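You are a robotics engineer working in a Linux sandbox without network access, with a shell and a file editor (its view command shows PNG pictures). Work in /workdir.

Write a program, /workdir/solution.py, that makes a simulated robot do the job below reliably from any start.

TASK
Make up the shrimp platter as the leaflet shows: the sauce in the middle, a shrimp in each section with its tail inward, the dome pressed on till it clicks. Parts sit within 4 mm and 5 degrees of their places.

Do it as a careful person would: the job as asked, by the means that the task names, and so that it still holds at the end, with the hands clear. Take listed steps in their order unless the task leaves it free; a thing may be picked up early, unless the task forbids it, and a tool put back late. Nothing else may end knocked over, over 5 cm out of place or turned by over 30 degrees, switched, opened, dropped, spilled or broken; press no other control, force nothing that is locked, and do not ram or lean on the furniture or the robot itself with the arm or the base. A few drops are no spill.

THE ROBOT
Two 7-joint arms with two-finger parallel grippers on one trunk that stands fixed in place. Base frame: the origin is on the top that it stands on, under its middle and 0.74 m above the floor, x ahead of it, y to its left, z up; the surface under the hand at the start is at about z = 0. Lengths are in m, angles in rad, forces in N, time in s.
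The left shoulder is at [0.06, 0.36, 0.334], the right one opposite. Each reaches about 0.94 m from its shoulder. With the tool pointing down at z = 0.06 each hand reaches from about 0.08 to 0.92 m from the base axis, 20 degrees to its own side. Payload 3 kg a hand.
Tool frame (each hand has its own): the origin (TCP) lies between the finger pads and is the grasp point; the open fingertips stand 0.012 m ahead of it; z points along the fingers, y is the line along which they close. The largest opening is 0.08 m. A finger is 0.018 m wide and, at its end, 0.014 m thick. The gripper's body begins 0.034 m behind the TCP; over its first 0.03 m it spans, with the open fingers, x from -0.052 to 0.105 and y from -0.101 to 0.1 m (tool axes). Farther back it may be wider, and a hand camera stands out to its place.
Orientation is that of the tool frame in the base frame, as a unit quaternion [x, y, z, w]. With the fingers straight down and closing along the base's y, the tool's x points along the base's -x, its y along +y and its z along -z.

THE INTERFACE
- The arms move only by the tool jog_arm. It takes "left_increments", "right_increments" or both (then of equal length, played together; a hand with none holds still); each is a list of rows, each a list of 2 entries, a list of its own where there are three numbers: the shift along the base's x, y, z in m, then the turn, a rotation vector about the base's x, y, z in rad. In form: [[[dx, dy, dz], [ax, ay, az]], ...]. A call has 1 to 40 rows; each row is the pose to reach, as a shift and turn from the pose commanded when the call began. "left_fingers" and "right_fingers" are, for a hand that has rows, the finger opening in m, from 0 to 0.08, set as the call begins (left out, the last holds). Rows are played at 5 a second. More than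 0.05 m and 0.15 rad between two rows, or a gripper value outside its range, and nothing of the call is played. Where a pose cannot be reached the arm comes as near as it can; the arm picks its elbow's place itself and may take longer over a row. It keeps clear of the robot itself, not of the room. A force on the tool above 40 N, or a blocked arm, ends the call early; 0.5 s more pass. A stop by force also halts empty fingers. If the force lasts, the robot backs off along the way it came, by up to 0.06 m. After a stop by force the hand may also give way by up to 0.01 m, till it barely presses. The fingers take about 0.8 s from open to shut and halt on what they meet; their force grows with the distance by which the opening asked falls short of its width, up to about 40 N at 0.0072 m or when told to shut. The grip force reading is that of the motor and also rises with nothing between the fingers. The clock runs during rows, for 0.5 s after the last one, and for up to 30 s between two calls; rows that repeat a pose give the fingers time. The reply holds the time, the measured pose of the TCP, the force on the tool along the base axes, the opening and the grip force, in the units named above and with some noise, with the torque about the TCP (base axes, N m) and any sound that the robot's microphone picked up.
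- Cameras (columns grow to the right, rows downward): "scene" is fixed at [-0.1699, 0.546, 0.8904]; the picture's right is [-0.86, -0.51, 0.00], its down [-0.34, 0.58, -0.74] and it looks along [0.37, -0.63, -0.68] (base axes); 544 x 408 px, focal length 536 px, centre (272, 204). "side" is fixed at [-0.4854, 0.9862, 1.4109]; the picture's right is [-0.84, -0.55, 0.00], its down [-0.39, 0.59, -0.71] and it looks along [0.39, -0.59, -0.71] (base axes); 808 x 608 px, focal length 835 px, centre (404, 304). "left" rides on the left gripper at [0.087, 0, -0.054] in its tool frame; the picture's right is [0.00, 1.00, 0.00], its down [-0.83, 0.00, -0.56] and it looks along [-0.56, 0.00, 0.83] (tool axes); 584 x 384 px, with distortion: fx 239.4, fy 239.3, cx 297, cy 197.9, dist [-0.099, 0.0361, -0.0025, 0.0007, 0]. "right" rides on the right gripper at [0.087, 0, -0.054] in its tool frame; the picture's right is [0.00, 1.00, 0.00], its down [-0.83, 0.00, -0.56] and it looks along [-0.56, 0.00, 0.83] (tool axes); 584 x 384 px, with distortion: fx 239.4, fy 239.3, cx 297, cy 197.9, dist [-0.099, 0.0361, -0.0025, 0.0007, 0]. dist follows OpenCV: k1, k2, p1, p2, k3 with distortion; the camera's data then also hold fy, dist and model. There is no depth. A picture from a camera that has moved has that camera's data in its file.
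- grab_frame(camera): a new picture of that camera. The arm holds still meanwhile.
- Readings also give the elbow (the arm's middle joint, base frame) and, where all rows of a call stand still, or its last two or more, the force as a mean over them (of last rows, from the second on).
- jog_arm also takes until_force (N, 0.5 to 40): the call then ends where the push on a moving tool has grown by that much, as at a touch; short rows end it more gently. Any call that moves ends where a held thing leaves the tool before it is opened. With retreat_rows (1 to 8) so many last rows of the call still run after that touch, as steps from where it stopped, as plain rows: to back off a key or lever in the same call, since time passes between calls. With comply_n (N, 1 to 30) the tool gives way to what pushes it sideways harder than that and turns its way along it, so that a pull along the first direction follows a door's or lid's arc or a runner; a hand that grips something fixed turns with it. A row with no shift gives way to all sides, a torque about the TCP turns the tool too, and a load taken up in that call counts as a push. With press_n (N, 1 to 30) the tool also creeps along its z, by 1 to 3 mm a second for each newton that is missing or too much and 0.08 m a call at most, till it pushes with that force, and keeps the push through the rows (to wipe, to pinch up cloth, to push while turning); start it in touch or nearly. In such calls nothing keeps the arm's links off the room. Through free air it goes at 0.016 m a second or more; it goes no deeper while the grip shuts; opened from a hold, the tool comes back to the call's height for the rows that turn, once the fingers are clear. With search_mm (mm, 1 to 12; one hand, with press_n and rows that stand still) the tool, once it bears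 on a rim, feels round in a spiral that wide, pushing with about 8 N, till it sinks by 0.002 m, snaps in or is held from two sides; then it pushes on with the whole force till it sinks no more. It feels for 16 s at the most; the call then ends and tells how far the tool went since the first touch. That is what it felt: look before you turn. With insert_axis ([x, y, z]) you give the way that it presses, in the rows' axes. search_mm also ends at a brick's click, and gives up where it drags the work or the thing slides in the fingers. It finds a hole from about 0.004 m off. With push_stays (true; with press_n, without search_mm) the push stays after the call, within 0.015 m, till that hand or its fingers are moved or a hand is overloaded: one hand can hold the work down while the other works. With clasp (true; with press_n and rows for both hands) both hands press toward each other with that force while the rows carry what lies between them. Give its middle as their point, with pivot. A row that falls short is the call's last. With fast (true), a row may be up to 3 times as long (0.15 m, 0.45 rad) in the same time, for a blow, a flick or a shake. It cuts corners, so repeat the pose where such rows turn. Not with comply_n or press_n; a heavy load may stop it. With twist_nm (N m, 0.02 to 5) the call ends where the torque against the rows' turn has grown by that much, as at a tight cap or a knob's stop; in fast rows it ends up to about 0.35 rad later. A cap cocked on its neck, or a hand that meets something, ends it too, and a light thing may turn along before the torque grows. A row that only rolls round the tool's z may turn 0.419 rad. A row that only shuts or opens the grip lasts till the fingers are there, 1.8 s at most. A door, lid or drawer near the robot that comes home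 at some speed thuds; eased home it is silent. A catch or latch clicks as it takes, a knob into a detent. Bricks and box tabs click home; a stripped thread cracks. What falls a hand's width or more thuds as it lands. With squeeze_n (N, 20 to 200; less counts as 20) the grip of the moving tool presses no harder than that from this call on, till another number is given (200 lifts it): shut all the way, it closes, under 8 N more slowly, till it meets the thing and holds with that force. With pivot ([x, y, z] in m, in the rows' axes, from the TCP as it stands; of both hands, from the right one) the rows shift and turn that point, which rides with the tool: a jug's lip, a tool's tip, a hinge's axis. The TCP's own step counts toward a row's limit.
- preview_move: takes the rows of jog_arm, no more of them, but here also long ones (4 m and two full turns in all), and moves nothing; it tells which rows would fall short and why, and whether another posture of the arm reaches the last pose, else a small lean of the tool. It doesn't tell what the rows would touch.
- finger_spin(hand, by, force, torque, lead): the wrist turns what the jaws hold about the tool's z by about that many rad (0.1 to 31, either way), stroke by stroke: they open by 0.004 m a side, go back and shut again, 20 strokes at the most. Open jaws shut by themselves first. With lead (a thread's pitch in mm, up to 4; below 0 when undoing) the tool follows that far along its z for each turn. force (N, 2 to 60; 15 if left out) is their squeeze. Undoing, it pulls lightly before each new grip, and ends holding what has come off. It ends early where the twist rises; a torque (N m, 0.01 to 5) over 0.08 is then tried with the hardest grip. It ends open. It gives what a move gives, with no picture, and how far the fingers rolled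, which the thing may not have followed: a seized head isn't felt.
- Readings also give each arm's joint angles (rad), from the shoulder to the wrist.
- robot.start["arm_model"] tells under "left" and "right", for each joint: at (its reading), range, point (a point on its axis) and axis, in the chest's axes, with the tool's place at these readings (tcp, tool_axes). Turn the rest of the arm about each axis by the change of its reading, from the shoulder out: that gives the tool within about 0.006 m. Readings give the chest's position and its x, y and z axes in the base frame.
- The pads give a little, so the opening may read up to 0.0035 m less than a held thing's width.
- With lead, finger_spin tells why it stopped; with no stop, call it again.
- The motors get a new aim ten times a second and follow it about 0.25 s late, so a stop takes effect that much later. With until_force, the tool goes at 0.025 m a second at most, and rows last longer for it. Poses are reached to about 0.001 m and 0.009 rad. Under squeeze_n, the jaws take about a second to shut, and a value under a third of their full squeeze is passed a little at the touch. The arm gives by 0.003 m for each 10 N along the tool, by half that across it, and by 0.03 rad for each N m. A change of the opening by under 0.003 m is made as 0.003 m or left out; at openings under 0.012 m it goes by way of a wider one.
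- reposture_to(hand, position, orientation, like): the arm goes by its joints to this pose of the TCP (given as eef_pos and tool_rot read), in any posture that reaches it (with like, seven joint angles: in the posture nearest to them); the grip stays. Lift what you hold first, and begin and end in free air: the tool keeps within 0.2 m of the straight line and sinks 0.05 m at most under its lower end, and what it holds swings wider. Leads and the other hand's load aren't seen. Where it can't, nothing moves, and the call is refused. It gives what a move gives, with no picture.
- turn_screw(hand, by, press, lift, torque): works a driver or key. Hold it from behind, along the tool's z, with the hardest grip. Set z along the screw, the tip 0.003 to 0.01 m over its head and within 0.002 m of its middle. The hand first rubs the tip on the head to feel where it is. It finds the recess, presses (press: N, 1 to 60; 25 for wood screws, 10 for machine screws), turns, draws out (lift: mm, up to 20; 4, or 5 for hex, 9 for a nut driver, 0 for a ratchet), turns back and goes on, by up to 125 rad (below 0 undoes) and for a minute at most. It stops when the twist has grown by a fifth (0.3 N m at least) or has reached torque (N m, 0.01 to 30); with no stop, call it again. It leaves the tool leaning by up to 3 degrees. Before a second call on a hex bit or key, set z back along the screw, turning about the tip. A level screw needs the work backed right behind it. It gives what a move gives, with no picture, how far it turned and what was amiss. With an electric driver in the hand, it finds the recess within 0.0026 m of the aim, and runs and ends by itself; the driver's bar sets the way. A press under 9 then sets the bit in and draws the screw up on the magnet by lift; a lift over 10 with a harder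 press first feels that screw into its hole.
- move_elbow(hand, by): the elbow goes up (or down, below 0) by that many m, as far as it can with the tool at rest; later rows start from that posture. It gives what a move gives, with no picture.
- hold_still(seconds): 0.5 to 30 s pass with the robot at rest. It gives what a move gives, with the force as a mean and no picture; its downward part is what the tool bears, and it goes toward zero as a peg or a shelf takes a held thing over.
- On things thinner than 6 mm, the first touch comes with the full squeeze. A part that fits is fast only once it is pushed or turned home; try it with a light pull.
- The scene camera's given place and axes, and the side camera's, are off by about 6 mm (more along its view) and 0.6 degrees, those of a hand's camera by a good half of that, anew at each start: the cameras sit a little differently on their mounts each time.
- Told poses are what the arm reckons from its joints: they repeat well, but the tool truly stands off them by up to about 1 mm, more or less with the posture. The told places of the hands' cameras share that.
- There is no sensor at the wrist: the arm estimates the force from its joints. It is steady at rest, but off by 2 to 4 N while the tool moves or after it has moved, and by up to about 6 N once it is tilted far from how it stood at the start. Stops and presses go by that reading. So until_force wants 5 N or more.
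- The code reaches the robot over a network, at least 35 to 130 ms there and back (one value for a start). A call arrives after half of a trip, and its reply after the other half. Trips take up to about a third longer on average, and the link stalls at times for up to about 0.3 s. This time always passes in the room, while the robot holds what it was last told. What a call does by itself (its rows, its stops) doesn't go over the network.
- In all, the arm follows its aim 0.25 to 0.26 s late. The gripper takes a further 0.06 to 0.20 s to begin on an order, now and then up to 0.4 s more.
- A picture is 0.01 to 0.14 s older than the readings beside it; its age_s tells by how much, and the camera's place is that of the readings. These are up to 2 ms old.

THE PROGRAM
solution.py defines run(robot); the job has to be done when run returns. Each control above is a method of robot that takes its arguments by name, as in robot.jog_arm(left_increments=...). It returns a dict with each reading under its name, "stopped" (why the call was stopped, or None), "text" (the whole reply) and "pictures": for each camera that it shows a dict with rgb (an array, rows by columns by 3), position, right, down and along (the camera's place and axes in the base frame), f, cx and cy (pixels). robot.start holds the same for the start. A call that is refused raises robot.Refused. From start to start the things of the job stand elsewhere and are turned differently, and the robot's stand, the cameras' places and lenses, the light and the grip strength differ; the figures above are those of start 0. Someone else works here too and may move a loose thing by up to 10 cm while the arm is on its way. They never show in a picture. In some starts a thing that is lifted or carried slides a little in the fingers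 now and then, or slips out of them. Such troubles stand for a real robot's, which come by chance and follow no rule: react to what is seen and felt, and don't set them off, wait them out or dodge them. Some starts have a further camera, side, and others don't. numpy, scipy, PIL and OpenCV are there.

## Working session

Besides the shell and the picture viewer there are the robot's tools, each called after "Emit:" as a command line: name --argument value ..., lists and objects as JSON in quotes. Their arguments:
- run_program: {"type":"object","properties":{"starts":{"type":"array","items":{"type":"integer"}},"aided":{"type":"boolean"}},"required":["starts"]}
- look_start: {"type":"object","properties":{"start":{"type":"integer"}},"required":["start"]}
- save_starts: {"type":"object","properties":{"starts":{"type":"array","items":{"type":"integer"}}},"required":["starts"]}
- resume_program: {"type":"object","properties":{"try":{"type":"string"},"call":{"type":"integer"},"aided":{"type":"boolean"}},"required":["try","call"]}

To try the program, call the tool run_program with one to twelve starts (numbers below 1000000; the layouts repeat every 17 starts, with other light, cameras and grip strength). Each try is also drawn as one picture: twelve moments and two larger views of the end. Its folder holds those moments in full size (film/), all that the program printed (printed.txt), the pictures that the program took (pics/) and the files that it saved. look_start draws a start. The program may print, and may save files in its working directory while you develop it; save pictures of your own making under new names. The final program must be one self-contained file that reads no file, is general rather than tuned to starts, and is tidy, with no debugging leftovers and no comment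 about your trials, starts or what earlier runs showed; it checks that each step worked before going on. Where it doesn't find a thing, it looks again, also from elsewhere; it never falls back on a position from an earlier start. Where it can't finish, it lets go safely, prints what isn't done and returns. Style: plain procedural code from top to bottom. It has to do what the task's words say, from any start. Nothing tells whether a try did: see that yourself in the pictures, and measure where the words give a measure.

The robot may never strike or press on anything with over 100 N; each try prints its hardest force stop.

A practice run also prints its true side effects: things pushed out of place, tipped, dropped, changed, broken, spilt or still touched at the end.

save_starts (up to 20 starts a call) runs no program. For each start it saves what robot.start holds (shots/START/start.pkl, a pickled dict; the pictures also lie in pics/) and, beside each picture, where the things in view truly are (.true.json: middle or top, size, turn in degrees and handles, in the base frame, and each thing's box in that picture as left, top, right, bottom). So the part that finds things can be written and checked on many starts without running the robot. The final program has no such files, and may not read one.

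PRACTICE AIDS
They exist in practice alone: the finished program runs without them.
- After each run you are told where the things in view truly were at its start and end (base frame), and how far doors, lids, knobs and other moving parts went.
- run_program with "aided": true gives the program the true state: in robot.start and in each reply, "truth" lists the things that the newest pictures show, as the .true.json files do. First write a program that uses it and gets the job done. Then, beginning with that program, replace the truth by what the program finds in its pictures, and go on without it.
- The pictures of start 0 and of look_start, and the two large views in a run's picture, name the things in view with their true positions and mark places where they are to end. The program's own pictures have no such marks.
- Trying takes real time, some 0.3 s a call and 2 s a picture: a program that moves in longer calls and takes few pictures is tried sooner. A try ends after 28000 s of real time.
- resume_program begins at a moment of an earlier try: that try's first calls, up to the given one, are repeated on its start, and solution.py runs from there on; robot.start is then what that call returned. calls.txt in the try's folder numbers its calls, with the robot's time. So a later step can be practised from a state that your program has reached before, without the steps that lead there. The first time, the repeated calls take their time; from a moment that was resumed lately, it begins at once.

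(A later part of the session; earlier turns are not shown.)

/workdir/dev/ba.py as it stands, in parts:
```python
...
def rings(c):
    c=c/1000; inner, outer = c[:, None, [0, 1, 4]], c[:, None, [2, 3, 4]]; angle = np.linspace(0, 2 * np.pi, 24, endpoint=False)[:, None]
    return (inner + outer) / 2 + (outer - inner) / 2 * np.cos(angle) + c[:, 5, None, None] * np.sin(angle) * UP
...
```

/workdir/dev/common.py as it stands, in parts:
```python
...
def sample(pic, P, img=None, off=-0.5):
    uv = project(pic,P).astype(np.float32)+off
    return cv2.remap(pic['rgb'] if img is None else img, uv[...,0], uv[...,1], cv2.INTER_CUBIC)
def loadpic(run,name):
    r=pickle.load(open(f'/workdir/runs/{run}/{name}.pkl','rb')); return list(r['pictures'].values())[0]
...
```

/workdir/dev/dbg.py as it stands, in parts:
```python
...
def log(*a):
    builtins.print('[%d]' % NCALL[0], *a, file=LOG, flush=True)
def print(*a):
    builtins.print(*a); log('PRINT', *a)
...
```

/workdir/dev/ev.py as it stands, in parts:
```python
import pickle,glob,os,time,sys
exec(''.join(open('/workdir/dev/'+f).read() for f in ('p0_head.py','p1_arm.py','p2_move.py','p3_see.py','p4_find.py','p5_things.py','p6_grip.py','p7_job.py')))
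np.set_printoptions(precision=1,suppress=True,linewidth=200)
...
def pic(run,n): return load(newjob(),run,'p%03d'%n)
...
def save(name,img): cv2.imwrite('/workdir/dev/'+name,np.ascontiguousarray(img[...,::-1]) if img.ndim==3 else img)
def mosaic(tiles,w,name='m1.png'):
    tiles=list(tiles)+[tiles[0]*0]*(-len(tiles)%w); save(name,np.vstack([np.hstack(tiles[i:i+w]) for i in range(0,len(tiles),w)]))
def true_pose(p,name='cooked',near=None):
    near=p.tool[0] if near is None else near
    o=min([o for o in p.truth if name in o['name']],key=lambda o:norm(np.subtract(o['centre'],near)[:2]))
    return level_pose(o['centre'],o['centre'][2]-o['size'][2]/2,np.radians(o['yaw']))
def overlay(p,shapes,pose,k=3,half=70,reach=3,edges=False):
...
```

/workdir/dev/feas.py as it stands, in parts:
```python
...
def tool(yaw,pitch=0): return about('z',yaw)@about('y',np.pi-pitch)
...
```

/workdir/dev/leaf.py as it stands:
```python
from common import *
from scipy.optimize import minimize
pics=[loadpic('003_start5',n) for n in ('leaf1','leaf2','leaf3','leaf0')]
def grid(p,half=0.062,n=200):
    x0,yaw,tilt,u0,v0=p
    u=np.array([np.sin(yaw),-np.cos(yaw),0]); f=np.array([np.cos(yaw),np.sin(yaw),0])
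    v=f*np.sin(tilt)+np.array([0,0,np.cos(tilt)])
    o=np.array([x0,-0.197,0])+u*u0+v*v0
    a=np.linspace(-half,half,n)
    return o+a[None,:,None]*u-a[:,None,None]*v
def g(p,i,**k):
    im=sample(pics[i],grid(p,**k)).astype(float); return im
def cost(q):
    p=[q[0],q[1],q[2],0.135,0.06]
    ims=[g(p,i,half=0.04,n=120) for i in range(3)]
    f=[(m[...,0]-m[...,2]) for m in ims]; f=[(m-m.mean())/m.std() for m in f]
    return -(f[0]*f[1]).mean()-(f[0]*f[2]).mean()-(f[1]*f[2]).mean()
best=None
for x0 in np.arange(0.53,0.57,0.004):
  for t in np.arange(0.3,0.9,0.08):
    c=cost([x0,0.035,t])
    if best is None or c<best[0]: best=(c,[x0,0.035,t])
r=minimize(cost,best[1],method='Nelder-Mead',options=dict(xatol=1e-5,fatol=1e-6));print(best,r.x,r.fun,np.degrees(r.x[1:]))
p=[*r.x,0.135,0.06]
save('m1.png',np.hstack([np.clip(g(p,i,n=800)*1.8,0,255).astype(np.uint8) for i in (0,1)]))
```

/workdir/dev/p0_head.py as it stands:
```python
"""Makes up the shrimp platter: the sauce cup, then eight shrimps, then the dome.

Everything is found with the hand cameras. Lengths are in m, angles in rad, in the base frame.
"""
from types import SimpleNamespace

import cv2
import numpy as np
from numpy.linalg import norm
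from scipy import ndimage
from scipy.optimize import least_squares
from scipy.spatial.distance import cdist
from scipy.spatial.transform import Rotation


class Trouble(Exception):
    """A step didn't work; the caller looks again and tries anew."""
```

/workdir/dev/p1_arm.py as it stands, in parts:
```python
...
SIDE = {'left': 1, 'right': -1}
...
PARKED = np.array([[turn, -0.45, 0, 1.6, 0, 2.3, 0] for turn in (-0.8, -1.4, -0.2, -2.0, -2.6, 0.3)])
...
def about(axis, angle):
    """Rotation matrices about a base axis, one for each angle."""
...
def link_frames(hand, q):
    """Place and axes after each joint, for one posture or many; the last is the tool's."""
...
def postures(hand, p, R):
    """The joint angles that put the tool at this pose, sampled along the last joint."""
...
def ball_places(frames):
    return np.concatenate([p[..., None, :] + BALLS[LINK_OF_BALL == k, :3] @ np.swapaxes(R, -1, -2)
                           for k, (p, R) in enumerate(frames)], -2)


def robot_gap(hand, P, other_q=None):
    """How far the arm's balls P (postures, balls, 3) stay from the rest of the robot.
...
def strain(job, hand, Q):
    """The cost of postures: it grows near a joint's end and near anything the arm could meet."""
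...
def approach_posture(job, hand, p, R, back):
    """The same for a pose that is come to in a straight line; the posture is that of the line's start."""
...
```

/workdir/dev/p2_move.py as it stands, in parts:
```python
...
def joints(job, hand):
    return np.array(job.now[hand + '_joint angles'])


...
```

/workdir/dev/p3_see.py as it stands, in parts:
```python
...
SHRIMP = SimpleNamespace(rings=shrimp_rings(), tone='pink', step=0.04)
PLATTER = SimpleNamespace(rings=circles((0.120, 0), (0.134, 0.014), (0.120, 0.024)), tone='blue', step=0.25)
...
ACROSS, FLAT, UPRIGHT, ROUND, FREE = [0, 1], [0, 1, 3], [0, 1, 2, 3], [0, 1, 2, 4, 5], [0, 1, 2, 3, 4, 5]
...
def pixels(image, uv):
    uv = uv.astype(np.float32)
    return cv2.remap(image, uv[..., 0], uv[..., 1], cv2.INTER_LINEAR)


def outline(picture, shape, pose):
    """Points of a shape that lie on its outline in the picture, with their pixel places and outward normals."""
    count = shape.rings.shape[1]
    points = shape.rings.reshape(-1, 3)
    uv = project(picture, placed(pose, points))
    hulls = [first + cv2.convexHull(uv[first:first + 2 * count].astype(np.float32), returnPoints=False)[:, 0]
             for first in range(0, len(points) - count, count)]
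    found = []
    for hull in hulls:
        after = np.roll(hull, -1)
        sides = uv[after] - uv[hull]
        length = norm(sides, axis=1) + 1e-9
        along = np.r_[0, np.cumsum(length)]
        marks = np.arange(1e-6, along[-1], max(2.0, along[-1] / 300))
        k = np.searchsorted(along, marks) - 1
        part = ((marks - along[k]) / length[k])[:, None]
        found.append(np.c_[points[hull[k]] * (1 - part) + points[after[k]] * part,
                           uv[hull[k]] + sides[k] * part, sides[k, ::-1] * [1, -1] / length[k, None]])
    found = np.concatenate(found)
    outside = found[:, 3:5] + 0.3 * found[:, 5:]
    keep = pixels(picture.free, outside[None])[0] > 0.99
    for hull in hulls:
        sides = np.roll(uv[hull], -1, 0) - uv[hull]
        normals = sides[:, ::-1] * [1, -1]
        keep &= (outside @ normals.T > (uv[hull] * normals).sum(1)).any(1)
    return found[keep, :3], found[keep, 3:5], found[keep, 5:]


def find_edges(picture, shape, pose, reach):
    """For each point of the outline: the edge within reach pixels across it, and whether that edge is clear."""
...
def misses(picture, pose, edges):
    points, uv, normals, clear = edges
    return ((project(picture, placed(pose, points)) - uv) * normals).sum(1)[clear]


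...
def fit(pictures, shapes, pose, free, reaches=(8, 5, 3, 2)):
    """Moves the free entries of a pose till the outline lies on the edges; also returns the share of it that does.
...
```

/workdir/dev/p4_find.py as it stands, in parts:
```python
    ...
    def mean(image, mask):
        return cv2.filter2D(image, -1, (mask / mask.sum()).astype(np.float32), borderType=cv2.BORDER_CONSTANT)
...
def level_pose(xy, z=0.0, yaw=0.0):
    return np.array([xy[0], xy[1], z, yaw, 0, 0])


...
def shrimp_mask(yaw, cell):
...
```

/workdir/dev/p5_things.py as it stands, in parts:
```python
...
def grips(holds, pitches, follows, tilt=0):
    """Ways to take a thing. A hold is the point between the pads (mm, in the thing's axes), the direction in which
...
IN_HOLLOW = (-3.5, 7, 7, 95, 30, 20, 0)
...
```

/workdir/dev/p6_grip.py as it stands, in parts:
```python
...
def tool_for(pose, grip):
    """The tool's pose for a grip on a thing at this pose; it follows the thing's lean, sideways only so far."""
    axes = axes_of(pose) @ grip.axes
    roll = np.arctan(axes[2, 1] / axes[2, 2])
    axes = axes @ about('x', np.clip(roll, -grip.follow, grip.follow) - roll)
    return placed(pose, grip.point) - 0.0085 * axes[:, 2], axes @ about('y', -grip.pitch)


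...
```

View /workdir/dev/m1.png

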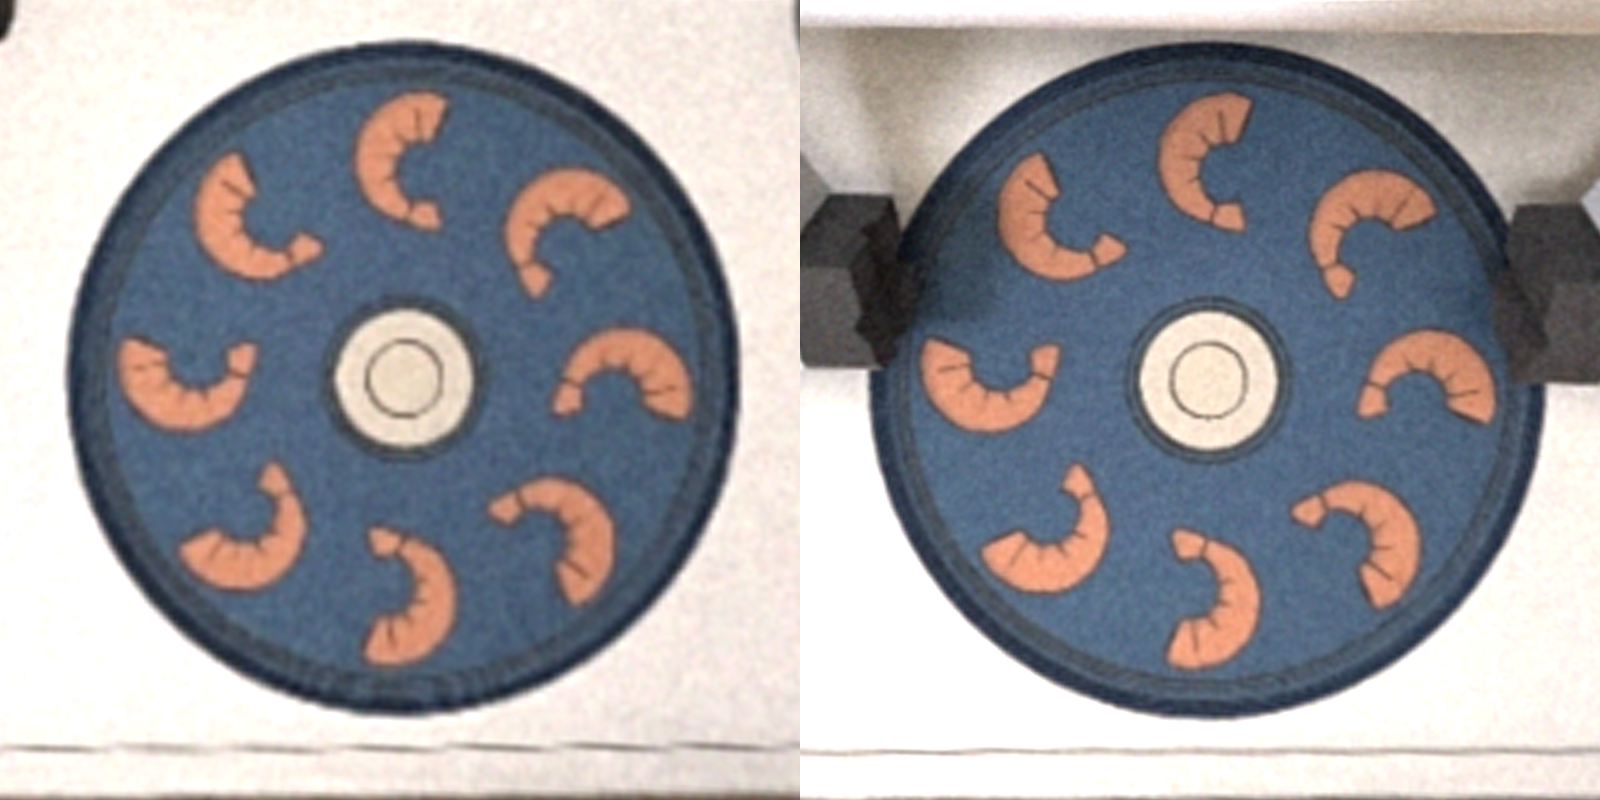

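```bash
cd /workdir/dev; cat > leaf2.py <<'EOF'
exec(open('ev.py').read())
from scipy.optimize import minimize
im=cv2.imread('m1.png')[...,::-1].astype(np.float32)
for half in (im[:,:800],im[:,800:]):
    g=cv2.GaussianBlur(half,(0,0),1.5)
    dark=(g.sum(2)<400)|(g[...,0]-g[...,2]>40)
    lab,n=ndimage.label(ndimage.binary_opening(ndimage.binary_fill_holes(dark),iterations=5)); m=lab==lab[378,404]
    c=cv2.findContours(m.astype(np.uint8),0,1)[0][0][:,0].astype(float)
    c=c[(c[:,1]<170)|(c[:,1]>420)]
    f=least_squares(lambda x:np.hypot((c[:,0]-x[0])/x[2],(c[:,1]-x[1])/x[3])*336-336,[404,378,336,336],loss='cauchy').x
    org=np.clip((g[...,0]-g[...,2]+10)/60,0,1)
    # bottom line slope
    print('circle',f)
    X=(np.arange(800)[None]-f[0])/f[2]*0.134; Y=-(np.arange(800)[:,None]-f[1])/f[3]*0.134
    X,Y=np.broadcast_arrays(X,Y)
    M=shrimp_mask(0,0.0002).astype(np.float32); M=cv2.GaussianBlur(M,(0,0),3); h=M.shape[0]//2
    out=[]
    for k in range(8):
        a=k*np.pi/4; c0=0.0865*np.array([np.cos(a),np.sin(a)]); sel=np.hypot(X-c0[0],Y-c0[1])<0.036
        P=np.c_[X[sel],Y[sel]]; v=org[sel]
        def cost(x):
            L=(P-c0-x[:2]/1000)@about('z',a+np.radians(x[2]))[:2,:2]
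            return ndimage.map_coordinates(M,(L/0.0002+h).T,order=1)-v
        x=least_squares(cost,np.zeros(3),diff_step=None,x_scale=1,method='lm',jac='2-point').x
        x=minimize(lambda x:(cost(x)**2).sum(),x,method='Nelder-Mead',options=dict(initial_simplex=x+np.r_[np.zeros((1,3)),np.eye(3)])).x
        loc=x[:2]@about('z',a)[:2,:2]; out.append([86.5+loc[0],loc[1],np.degrees(loc[1]/86.5),x[2]])
    out=np.array(out); print(np.round(out.mean(0),2).tolist(),np.round(out.std(0),2).tolist())
    col=g.sum(2)[725:775]; ys=[(x,np.argmin(cv2.blur(col,(15,1))[:,x])) for x in range(20,780,10)]; ys=np.array(ys); print('line deg',-np.degrees(np.polyfit(ys[:,0],ys[:,1],1)[0]))
EOF
python leaf2.py
```

```text
circle [403.5 378.1 336.  336. ]
[86.85, 2.22, 1.47, -0.62] [0.3, 0.4, 0.27, 0.18]
line deg 0.13378153302576143
circle [407.1 378.5 337.6 338.7]
[86.55, 2.03, 1.35, -0.54] [0.65, 0.73, 0.49, 0.2]
line deg 0.0697888442189422
```

```bash
cd /workdir/dev; cat > t.py <<'EOF'
exec(open('ev.py').read())
for run in ('016_start0','016_start7'):
    p=pic(run,12)
    for o in p.truth:
        if 'blue shrimp' in o['name']: print(o, np.degrees(p.job.platter[3]))
print([o for o in p.truth if 'cooked' in o['name']][:1])
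EOF
python t.py
cat > leaf3.py <<'EOF'
from common import *
pics=[loadpic('003_start5',n) for n in ('leaf1','leaf2','leaf3','leaf0')]
x0,yaw,tilt=0.5519283,0.03772142,0.52625355
u=np.array([np.sin(yaw),-np.cos(yaw),0]); f=np.array([np.cos(yaw),np.sin(yaw),0]); v=f*np.sin(tilt)+np.array([0,0,np.cos(tilt)])
o=np.array([x0,-0.197,0]); a=np.arange(-0.23,0.23,0.0003); b=np.arange(0.3,-0.01,-0.0003)
G=o+a[None,:,None]*u+b[:,None,None]*v
save('m2.png',np.clip(sample(pics[3],G)*1.6,0,255).astype(np.uint8))
EOF
python leaf3.py
```

```text
{'name': 'blue shrimp platter', 'centre': [0.357, -0.011, 0.012], 'size': [0.268, 0.268, 0.024], 'yaw': -91.0, 'tilt': 0, 'foot_top_z': [0.0, 0.024]} -1.2499999999999987
{'name': 'blue shrimp platter', 'centre': [0.323, 0.133, 0.012], 'size': [0.268, 0.268, 0.024], 'yaw': -91.0, 'tilt': 0, 'foot_top_z': [0.0, 0.024]} -0.7500000000000011
[{'name': 'cooked shrimp', 'centre': [0.252, -0.144, 0.016], 'size': [0.056, 0.036, 0.016], 'yaw': -146.0, 'tilt': 0, 'foot_top_z': [0.008, 0.024]}]
```

View /workdir/dev/m2.png

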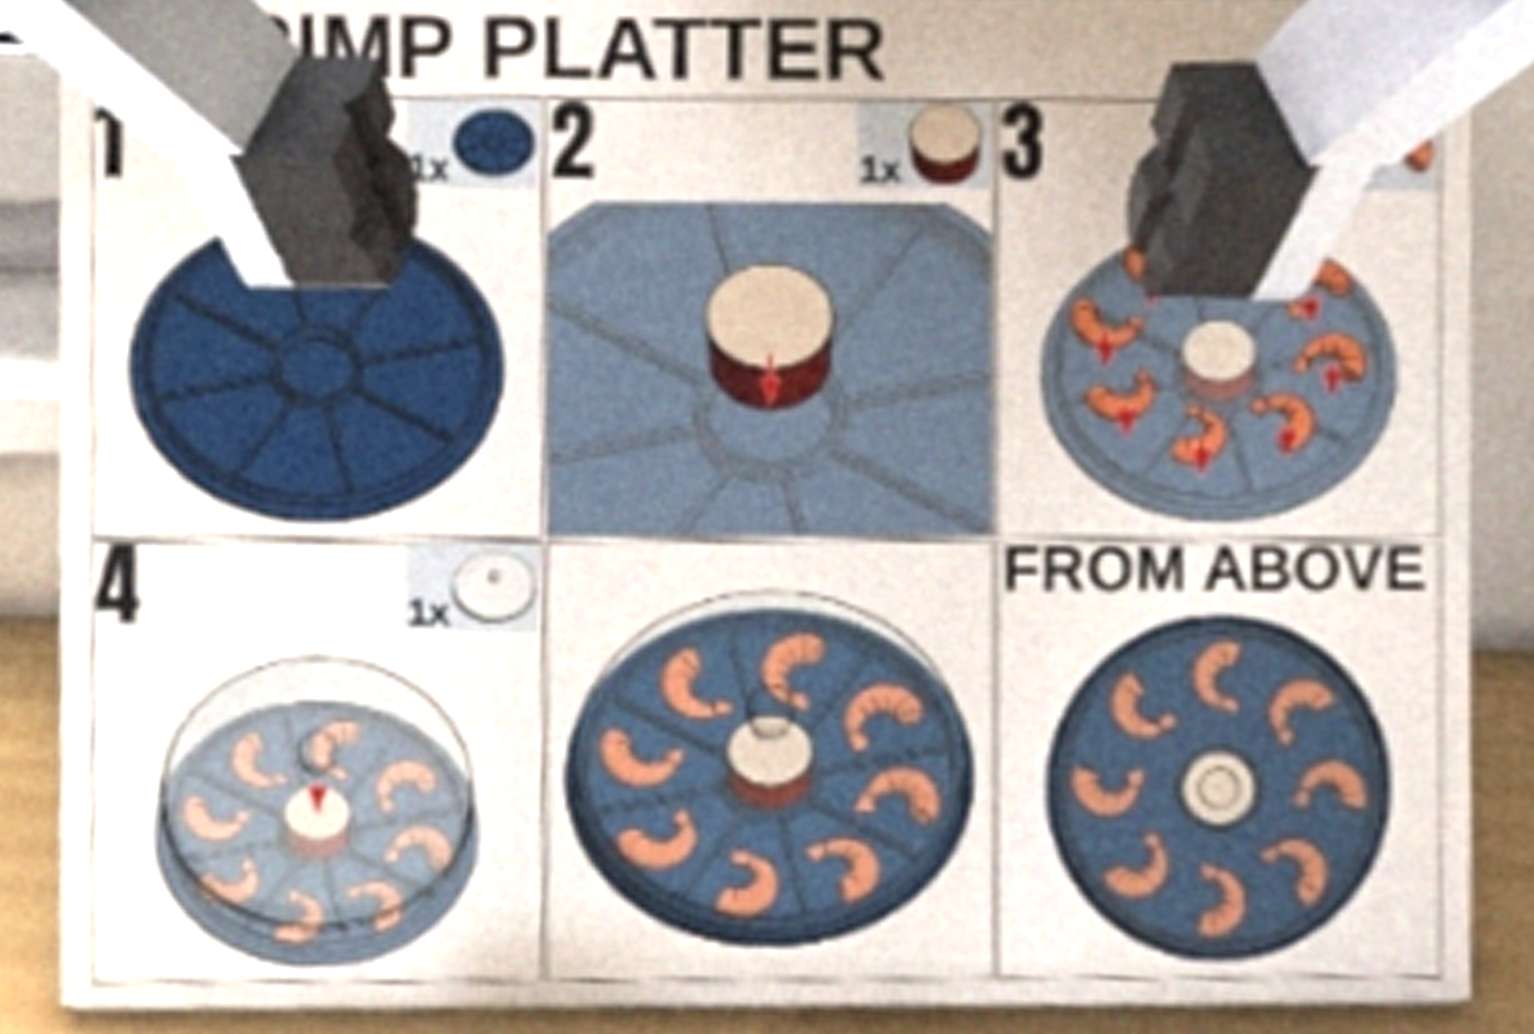

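```bash
cd /workdir/dev; python leaf.py >/dev/null; cat > leaf4.py <<'EOF'
exec(open('ev.py').read())
im=cv2.imread('m1.png')[...,::-1].astype(np.float32)
tiles=[]
for half,f in ((im[:,:800],[403.5,378.1,336,336]),(im[:,800:],[407.1,378.5,337.6,338.7])):
    acc=[]
    for k in range(8):
        L=grid((0.0865,0),(0.04,0.03),0.0001)@about('z',k*np.pi/4)[:2,:2].T
        acc.append(pixels(half,np.dstack([f[0]+L[...,0]/0.134*f[2],f[1]-L[...,1]/0.134*f[3]])))
    m=np.mean(acc,0); o=m[...,0]-m[...,2]; mask=o>(np.percentile(o,5)+np.percentile(o,90))/2
    xs,ys=np.nonzero(mask); print('r',46.5+xs.min()/10,46.5+xs.max()/10,'t',ys.min()/10-30,ys.max()/10-30)
    t=np.ascontiguousarray(m.astype(np.uint8))
    mk=np.zeros(mask.shape,np.uint8); c=((SHRIMP.rings[...,:2]@about('z',np.radians(-0.5))[:2,:2].T+[0.0402,0.032])/0.0001)[...,::-1].astype(np.int32)
    for k in range(len(c)-1): cv2.fillConvexPoly(mk,cv2.convexHull(c[k:k+2].reshape(-1,2)),1)
    cv2.drawContours(t,cv2.findContours(mk,0,1)[0],-1,(0,255,0),1); t[:,300]=255
    tiles.append(t)
mosaic(tiles,2,'m2.png')
EOF
python leaf4.py
```

```text
r 59.5 114.7 t -16.2 20.4
r 59.2 114.1 t -16.4 20.299999999999997
```

View /workdir/dev/m2.png

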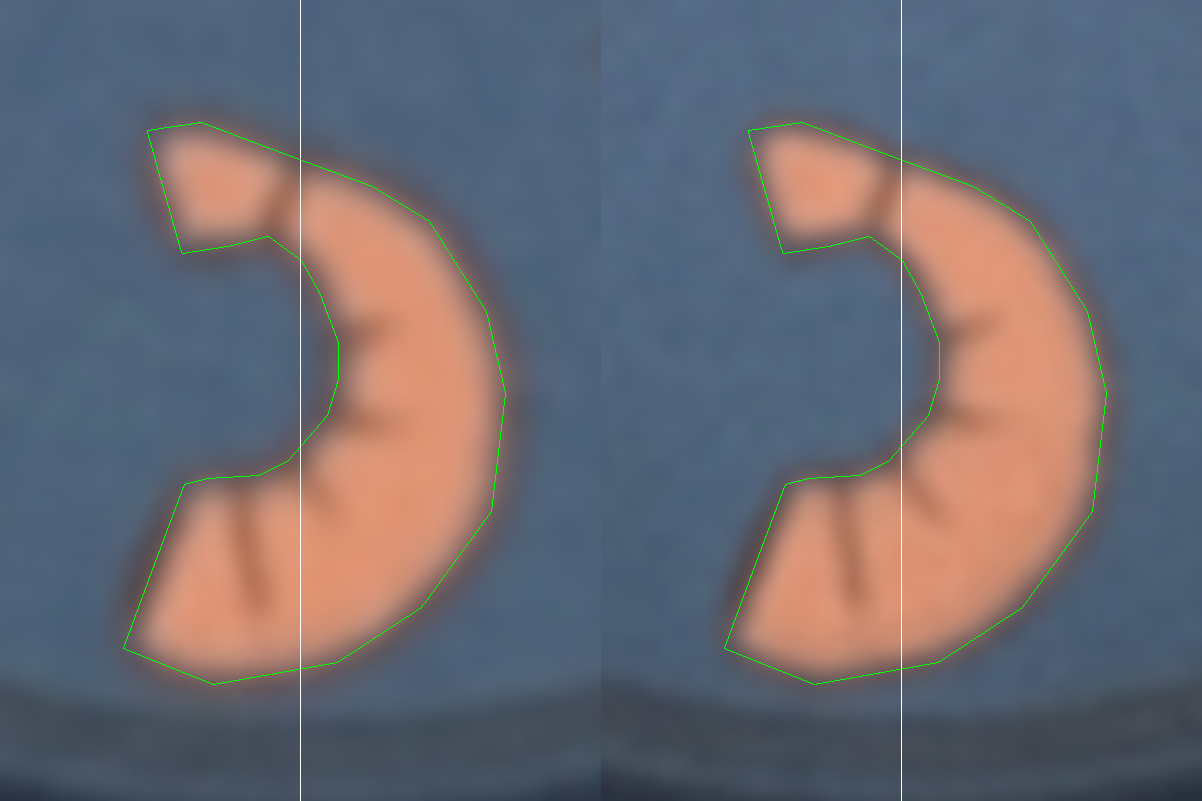

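```bash
cd /workdir; grep -n "choose\|PRINT" runs/016_start0/log.txt | cut -c1-200 | sed -n 1,16p; grep -n "" runs/016_start0/calls.txt | sed -n 205,232p | cut -c1-260; cat dev/exp.py
```

```text
4:[50] choose sauce cup (0.4840 -0.2160 0.0060 y0.0 l0.0) left (0, 0, 21.5, 80, 76, 54, 0) flip 0 pitch 0 follow 0.26 cost 0.0 rise 0.0 t 0.4 [ 0.9  0.8  0.   1.5 -0.   0.9  0.8]
15:[73] choose shrimp (0.4120 -0.3060 0.0050 y140.0 l0.0) left (-3.5, 7, 7, 95, 30, 20, 0) flip 180 pitch 0 follow 0.26 cost 0.9 rise 1.5 t 0.3 [ 1.1  1.  -0.   1.2  0.   1.   0.5]
37:[110] choose shrimp (0.2580 -0.3260 0.0050 y20.0 l0.0) left (-3.5, 7, 7, 95, 30, 20, 0) flip 180 pitch 0 follow 0.26 cost 0.9 rise 1.5 t 0.3 [ 1.3  0.8  0.   1.5 -0.   0.8 -1.4]
43:[131] PRINT the shrimp has slipped out of the fingers
44:[132] choose shrimp (0.2680 -0.2100 0.0050 y110.0 l0.0) left (-3.5, 7, 7, 95, 30, 20, 0) flip 180 pitch 0 follow 0.26 cost 0.9 rise 1.5 t 0.3 [ 1.2  0.5 -0.   2.   0.   0.6  0.1]
66:[170] choose shrimp (0.4920 -0.3000 0.0050 y-180.0 l0.0) right (-3.5, 7, 7, 95, 30, 20, 0) flip 180 pitch 0 follow 0.26 cost 0.9 rise 1.5 t 0.3 [ 0.1  0.2  0.   2.6 -0.   0.4  0.1]
88:[210] choose shrimp (0.2640 -0.4200 0.0050 y-70.0 l0.0) left (4, -4, 7, 135, 68, 51, 5.5) flip 180 pitch -12 follow 0.26 cost 8.4 rise 3.1 t 0.5 [ 1.4  1.1 -0.1  1.  -0.1  0.9 -2.1]
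89:[227] PRINT the arm is blocked
90:[227] choose shrimp (0.4860 -0.4820 0.0050 y-30.0 l0.0) right (-3.5, 7, 7, 95, 30, 20, 0) flip 0 pitch 0 follow 0.26 cost 0.0 rise 0.0 t 0.3 [-0.3  0.2 -0.   2.6  0.   0.4  0.2]
114:[267] choose dome (0.3460 0.3020 0.0000 y0.0 l0.0) right (0, 0, 71, 150, 56, 28, 0) flip 0 pitch 0 follow 0.26 cost 0.0 rise 0.0 t 0.6 [ 1.1  0.7  0.   1.5 -0.   0.9  0.1]
123:[291] PRINT touch [-0.  0.  0.] time: 386.1
133:[292] PRINT press [ 0. -0. -0.] dict_keys(['stopped', 'text', 'time', 'left_eef_pos', 'left_tool_rot', 'left_force', 'left_mean force', 'left_torque', 'left_finger_gap', 'left_gripper_force', 'lef
158:[297] PRINT dome [-0.  0.  0.  0.  0. -0.]
159:[297] PRINT calls 297 pics 50 time 395 cpu 13
205:205 282.9 s hold_still
206:206 282.9 s grab_frame
207:207 286.4 s reposture_to
208:208 289.3 s reposture_to
209:209 291.4 s reposture_to
210:210 293.4 s reposture_to
211:211 295.1 s reposture_to
212:212 296.4 s reposture_to
213:213 297.4 s reposture_to
214:214 299.9 s jog_arm
215:215 300.8 s jog_arm
216:216 303.4 s reposture_to
217:217 306.1 s reposture_to
218:218 308.1 s reposture_to
219:219 310.2 s reposture_to
220:220 311.4 s jog_arm
221:221 312.5 s hold_still
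222:222 312.6 s grab_frame
223:223 313.6 s jog_arm
224:224 314.6 s hold_still
225:225 314.7 s grab_frame
226:226 314.8 s preview_move
227:227 316.6 s jog_arm
228:228 319.7 s jog_arm
229:229 321.6 s jog_arm
230:230 324.0 s jog_arm
231:231 325.0 s hold_still
232:232 325.1 s grab_frame
def run(robot):
    job = SimpleNamespace(robot=robot, now=robot.start, random=np.random.default_rng(0), surveys=0, wood={},
                          mount={hand: np.zeros(6) for hand in SIDE}, held=None, dome=None,
                          leaflet=SimpleNamespace(foot=np.array([0.48, 0, 0]), yaw=0.0, half_width=1.0))
    for hand, side in SIDE.items():
        p, R = tool_pose(job, hand)
        slide(job, hand, np.array([0.42, side * max(0.25, side * p[1]), 0.4]), R, step=0.04)
    survey(job); put_cup(job)
    global shrimp_is_in
    n = 0
    for shrimp in sorted(job.shrimps, key=lambda s: norm(s.pose[:2] - job.board.middle))[:6]:
        try:
            put_shrimp(job, shrimp)
            if off_centre(job, shrimp) > 0.13: continue
        except Trouble as t:
            print(t); let_go(job); continue
        # regrasp trial
        hand = 'left' if tool_pose(job, 'left')[0][2] < 0.12 else 'right'
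        tilt = (6, 4, 8, 0, 6, 6)[n]; n += 1
        G = grips([(-3.5, 7, 7, 95, 27, 20, 0)], [0], [1], np.radians(tilt)); R0 = tool_pose(job, hand)[1]
        g = max(G, key=lambda g: tool_for(shrimp.pose, g)[1][:, 0] @ R0[:, 0]); p, R = tool_for(shrimp.pose, g)
        log('REGRASP tilt', tilt)
        slide(job, hand, p + 0.018 * UP, R, opening=0.027); feel_down(job, hand, p - 0.003 * UP, R)
        z = tool_pose(job, hand)[0][2]; log('  touch z %.1f' % (z * 1000))
        slide(job, hand, np.r_[p[:2], z + 0.0005], R); log('  z %.1f' % (tool_pose(job, hand)[0][2] * 1000)); z = tool_pose(job, hand)[0][2]
        set_fingers(job, hand, 0.0165); slide(job, hand, np.r_[p[:2], z + 0.02], R, step=0.005); take_picture(job, hand)
        shrimp.pose[2] += 0.02; log('  lifted gap %.1f' % (job.now[hand + '_finger_gap'] * 1000), true_of(job, shrimp)); shrimp.pose[2] -= 0.02
        feel_down(job, hand, np.r_[p[:2], z + 0.0005], R); set_fingers(job, hand, 0.026); slide(job, hand, p + 0.06 * UP, R0)
        locate(job, [take_picture(job, hand)], shrimp)
    put_dome(job)
```

```bash
cd /workdir/dev; cat > t.py <<'EOF'
exec(open('ev.py').read())
p=pic('016_start0',37); job=p.job
print(joints(job,'right'),joints(job,'left'))
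p=pic('016_start0',38); job=p.job
print(joints(job,'right'),joints(job,'left'))
pose=level_pose([0.265,-0.421],0.008,np.radians(-67))
np.set_printoptions(precision=3)
for pitch in (0,-8,8,-15,15):
  for g in grips([IN_HOLLOW],[pitch],[0.26]):
    pp,R=tool_for(pose,g)
    for hand in SIDE:
        Q=postures(hand,pp,R)
        if not len(Q): print(pitch,g.flip,hand,'none'); continue
        c=strain(job,hand,Q); P=ball_places(link_frames(hand,Q)); rg=robot_gap(hand,P); k=np.argmin(c) if c.min()<np.inf else rg.argmax()
        print(pitch,round(g.flip),hand,'cost %.1f gap %.3f'%(c[k],rg[k]),Q[k],'app %.1f'%approach_posture(job,hand,pp,R,-0.07*R[:,2])[0],[round(float(robot_gap(hand,P[k:k+1],pk)[0]),3) for pk in PARKED])
EOF
python t.py
```

```text
[ 0.7  0.5  0.1  2.2  0.2  0.4 -3.4] [-0.8 -0.5 -0.   1.6 -0.   2.3  0. ]
[ 0.9  0.4 -0.   2.2  0.   0.5 -3.2] [-0.8 -0.5 -0.   1.6 -0.   2.3  0. ]
0 0 left none
0 0 right cost 1.1 gap 0.037 [ 0.032  0.287  0.048  2.845  2.168 -0.016 -1.008] app inf [0.037, 0.037, 0.037, 0.037, 0.037, 0.037]
0 3.141592653589793 left none
0 3 right cost 1.2 gap 0.037 [-0.55   0.287 -0.044  2.847 -2.164 -0.015 -0.488] app inf [0.037, 0.037, 0.037, 0.037, 0.037, 0.037]
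-8 0 left none
-8 0 right cost 1.2 gap 0.045 [-1.135  0.547  1.021  2.847  1.786 -0.357 -0.868] app 2.6 [0.045, 0.045, 0.045, 0.045, 0.045, 0.045]
-8 3 left cost 0.4 gap 0.030 [ 1.338  1.215 -0.047  0.961  0.014  0.831 -2.908] app 0.8 [0.03, 0.03, 0.03, 0.03, 0.03, 0.03]
-8 3 right cost 1.6 gap 0.030 [-0.298  0.248 -0.129  2.848 -2.434  0.083 -0.048] app inf [0.03, 0.03, 0.03, 0.03, 0.03, 0.03]
8 0 left cost 0.4 gap 0.030 [ 1.316  1.214 -0.008  0.961 -0.033  0.831  0.252] app 0.8 [0.03, 0.03, 0.03, 0.03, 0.03, 0.03]
8 0 right cost 1.6 gap 0.030 [-0.296  0.248 -0.13   2.848 -2.435  0.083 -3.188] app inf [0.03, 0.03, 0.03, 0.03, 0.03, 0.03]
8 3.141592653589793 left none
8 3 right cost 1.0 gap 0.045 [ 0.052  0.432 -0.677  2.841 -1.813 -0.341 -0.848] app 2.4 [0.045, 0.045, 0.045, 0.045, 0.045, 0.045]
-15 0 left none
-15 0 right cost 1.3 gap 0.052 [-0.28   0.482 -0.332  2.645 -2.341 -0.386 -3.448] app 2.9 [0.052, 0.052, 0.052, 0.052, 0.052, 0.052]
-15 3 left cost 0.9 gap 0.023 [ 1.366  1.142 -0.079  1.145  0.009  0.602 -2.888] app 1.8 [0.023, 0.023, 0.023, 0.023, 0.023, 0.023]
-15 3 right cost 2.2 gap 0.023 [ 0.307  0.265 -0.533  2.856 -2.593  0.131  0.332] app inf [0.023, 0.023, 0.023, 0.023, 0.023, 0.023]
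15 0 left cost 0.9 gap 0.023 [ 1.368  1.142 -0.081  1.145  0.013  0.602  0.252] app 1.8 [0.023, 0.023, 0.023, 0.023, 0.023, 0.023]
15 0 right cost 2.2 gap 0.023 [ 0.308  0.265 -0.533  2.856 -2.594  0.13  -2.808] app inf [0.023, 0.023, 0.023, 0.023, 0.023, 0.023]
15 3.141592653589793 left none
15 3 right cost 1.3 gap 0.052 [-0.278  0.482 -0.333  2.645 -2.34  -0.386 -0.308] app 2.9 [0.052, 0.052, 0.052, 0.052, 0.052, 0.052]
```

```bash
cd /workdir/dev; python - <<'EOF'
s=open('p3_see.py').read()
s=s.replace("""        marks = np.arange(1e-6, along[-1], max(2.0, along[-1] / 300))
""","""        marks = np.arange(1e-6, along[-1], 2.0)
""")
s=s.replace("""    outside = found[:, 3:5] + 0.3 * found[:, 5:]
    keep = pixels(picture.free, outside[None])[0] > 0.99
    for hull in hulls:
        sides = np.roll(uv[hull], -1, 0) - uv[hull]
        normals = sides[:, ::-1] * [1, -1]
        keep &= (outside @ normals.T > (uv[hull] * normals).sum(1)).any(1)
    return found[keep, :3], found[keep, 3:5], found[keep, 5:]
""","""    found = found[pixels(picture.free, found[None, :, 3:5])[0] > 0.99]
    for hull in hulls:
        normals = (np.roll(uv[hull], -1, 0) - uv[hull])[:, ::-1] * [1, -1]
        found = found[((found[:, 3:5] + 0.3 * found[:, 5:]) @ normals.T > (uv[hull] * normals).sum(1)).any(1)]
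    found = found[::1 + len(found) // 300]
    return found[:, :3], found[:, 3:5], found[:, 5:]
""")
open('p3_see.py','w').write(s)
EOF
cat > t.py <<'EOF'
exec(open('ev.py').read())
import re
for run in ('016_start0','016_start7'):
    ns=[int(m) for m in re.findall(r'platter pic \[(\d+)\]',open(f'/workdir/runs/{run}/log.txt').read())]
    ref=pic(run,13).job.platter
    for n in ns:
        p=pic(run,n); T=true_pose(p,'blue shrimp')
        out=[]
        for step in (0.25,0.12):
            PLATTER.step=step
            pose,share=fit([p],[PLATTER],ref,ACROSS,(5,3,2)); out.append('%s %.2f'%((pose-ref)[:2]*1000,share))
        print(n,p.hand,'z %.0f'%(p.tool[0][2]*1000),len(outline(p,PLATTER,ref)[0]),out,'true',(T-ref)[:2]*1000)
EOF
python t.py
```

```text
14 left z 97 215 ['[ 0.1 -0.6] 0.92', '[ 0.1 -0.6] 0.92'] true [ 0.5 -1. ]
15 left z 95 211 ['[ 0.2 -0.5] 1.00', '[ 0.2 -0.5] 1.00'] true [ 0.5 -1. ]
19 left z 72 223 ['[ 0.3 -1. ] 0.94', '[ 0.3 -1. ] 0.94'] true [ 0.5 -1. ]
20 left z 86 217 ['[ 0.2 -1. ] 0.93', '[ 0.2 -1. ] 0.93'] true [ 0.5 -1. ]
28 left z 73 222 ['[ 0.1 -0.8] 0.95', '[ 0.1 -0.8] 0.95'] true [ 0.5 -1. ]
29 left z 86 217 ['[-0.1 -0.7] 0.95', '[-0.1 -0.7] 0.95'] true [ 0.5 -1. ]
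35 right z 73 223 ['[0.1 0.6] 0.95', '[0.1 0.6] 0.95'] true [ 0.5 -1. ]
36 right z 86 216 ['[0.2 0.3] 0.97', '[0.2 0.3] 0.97'] true [ 0.5 -1. ]
42 right z 72 278 ['[ 1.1 -0.2] 0.78', '[ 1.2 -0.3] 0.80'] true [ 0.5 -1. ]
43 right z 86 240 ['[ 1.9 -1.3] 0.89', '[ 1.9 -1.3] 0.89'] true [ 0.5 -1. ]
48 right z 140 222 ['[ 0.1 -0.5] 0.78', '[ 0.  -0.5] 0.90'] true [ 0.5 -1. ]
14 right z 96 211 ['[-0.3  0.2] 0.82', '[-0.3  0.2] 0.82'] true [ 0.2 -0.3]
15 right z 97 207 ['[-0.4  0.2] 0.89', '[-0.4  0.2] 0.89'] true [ 0.2 -0.3]
19 left z 72 278 ['[-1.6 -0.2] 0.75', '[-1.6 -0.3] 0.76'] true [ 0.2 -0.3]
20 left z 86 237 ['[ 0.3 -0.7] 0.71', '[ 0.3 -0.7] 0.71'] true [ 0.2 -0.3]
26 left z 73 277 ['[ 1.8 -0.1] 0.60', '[ 1.8 -0. ] 0.62'] true [ 0.2 -0.3]
30 left z 73 277 ['[2.1 0.2] 0.62', '[2.1 0.2] 0.64'] true [ 0.2 -0.3]
31 left z 86 240 ['[ 0.5 -0.2] 0.76', '[ 0.5 -0.2] 0.76'] true [ 0.2 -0.3]
37 left z 73 279 ['[ 0.3 -2. ] 0.67', '[ 0.3 -1.9] 0.69'] true [ 0.2 -0.3]
55 left z 72 279 ['[-0.1 -2.2] 0.61', '[-0.1 -2.2] 0.63'] true [ 0.2 -0.3]
56 left z 86 240 ['[-0.3 -1.2] 0.89', '[-0.3 -1.2] 0.89'] true [ 0.2 -0.3]
62 left z 140 216 ['[-0.6  0. ] 0.53', '[-0.5 -0.1] 0.92'] true [ 0.2 -0.3]
```

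```bash
cd /workdir/dev; cat > t.py <<'EOF'
exec(open('ev.py').read())
run='016_start7'; ref=pic(run,13).job.platter
p=pic(run,30); print(p.mount*1000, p.position-ref[:3])
save('m1.png',overlay(p,[PLATTER],ref,2,None,5,True))
for run,n in (('016_start7',30),('016_start7',55),('016_start7',56),('016_start0',42),('016_start0',19)):
    p=pic(run,n); ref=pic(run,13).job.platter
    e=find_edges(p,PLATTER,ref,5); m=misses(p,ref,e); print(n,[(int(u[0]),int(u[1]),round(float(x),1)) for u,x in zip(e[1][e[3]][::20],m[::20])])
EOF
python t.py
```

```text
[-1.5 -0.3  6.6  7.8  3.9  9.9] [-0.  -0.   0.1]
30 [(222, 263, 0.0), (148, 234, -1.5), (84, 185, 1.2), (25, 132, -2.4), (548, 151, -1.8), (488, 204, -1.5), (419, 244, 0.5), (190, 252, 0.5), (119, 216, -1.5), (59, 162, 1.5), (580, 118, -3.3), (523, 174, -1.5), (459, 222, 0.3), (387, 257, 0.5)]
55 [(566, 129, -1.0), (507, 183, 0.7), (443, 232, -1.7), (226, 263, -0.5), (152, 233, 0.3), (85, 189, -1.8), (26, 135, -2.3), (551, 145, -1.6), (490, 197, 0.7), (424, 242, -1.5), (209, 257, 0.3), (136, 225, -1.2), (71, 178, -2.0), (14, 122, -3.3)]
56 [(562, 96, -0.3), (479, 183, -0.0), (376, 242, 0.3), (257, 253, -1.0), (146, 209, -1.0), (57, 128, -1.5), (562, 96, -0.3), (479, 183, -0.0), (376, 242, 0.3), (257, 253, -1.0), (146, 209, -1.0), (57, 128, -1.5)]
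42 [(577, 128, -0.3), (519, 182, 1.7), (454, 229, 0.8), (381, 261, 0.5), (166, 241, -0.5), (98, 197, -1.0), (42, 140, 2.2), (560, 145, 1.2), (500, 197, 2.0), (434, 242, -0.2), (218, 261, 0.3), (144, 229, -1.0), (82, 180, 1.7), (25, 123, 1.7)]
19 [(346, 126, -0.7), (454, 177, -2.0), (463, 287, 1.5), (119, 220, 0.8), (203, 141, 0.5), (320, 123, -0.5), (438, 321, -1.5), (117, 259, 0.5), (168, 159, 0.5), (281, 123, -0.5), (399, 141, -1.5), (480, 225, -2.0)]
```

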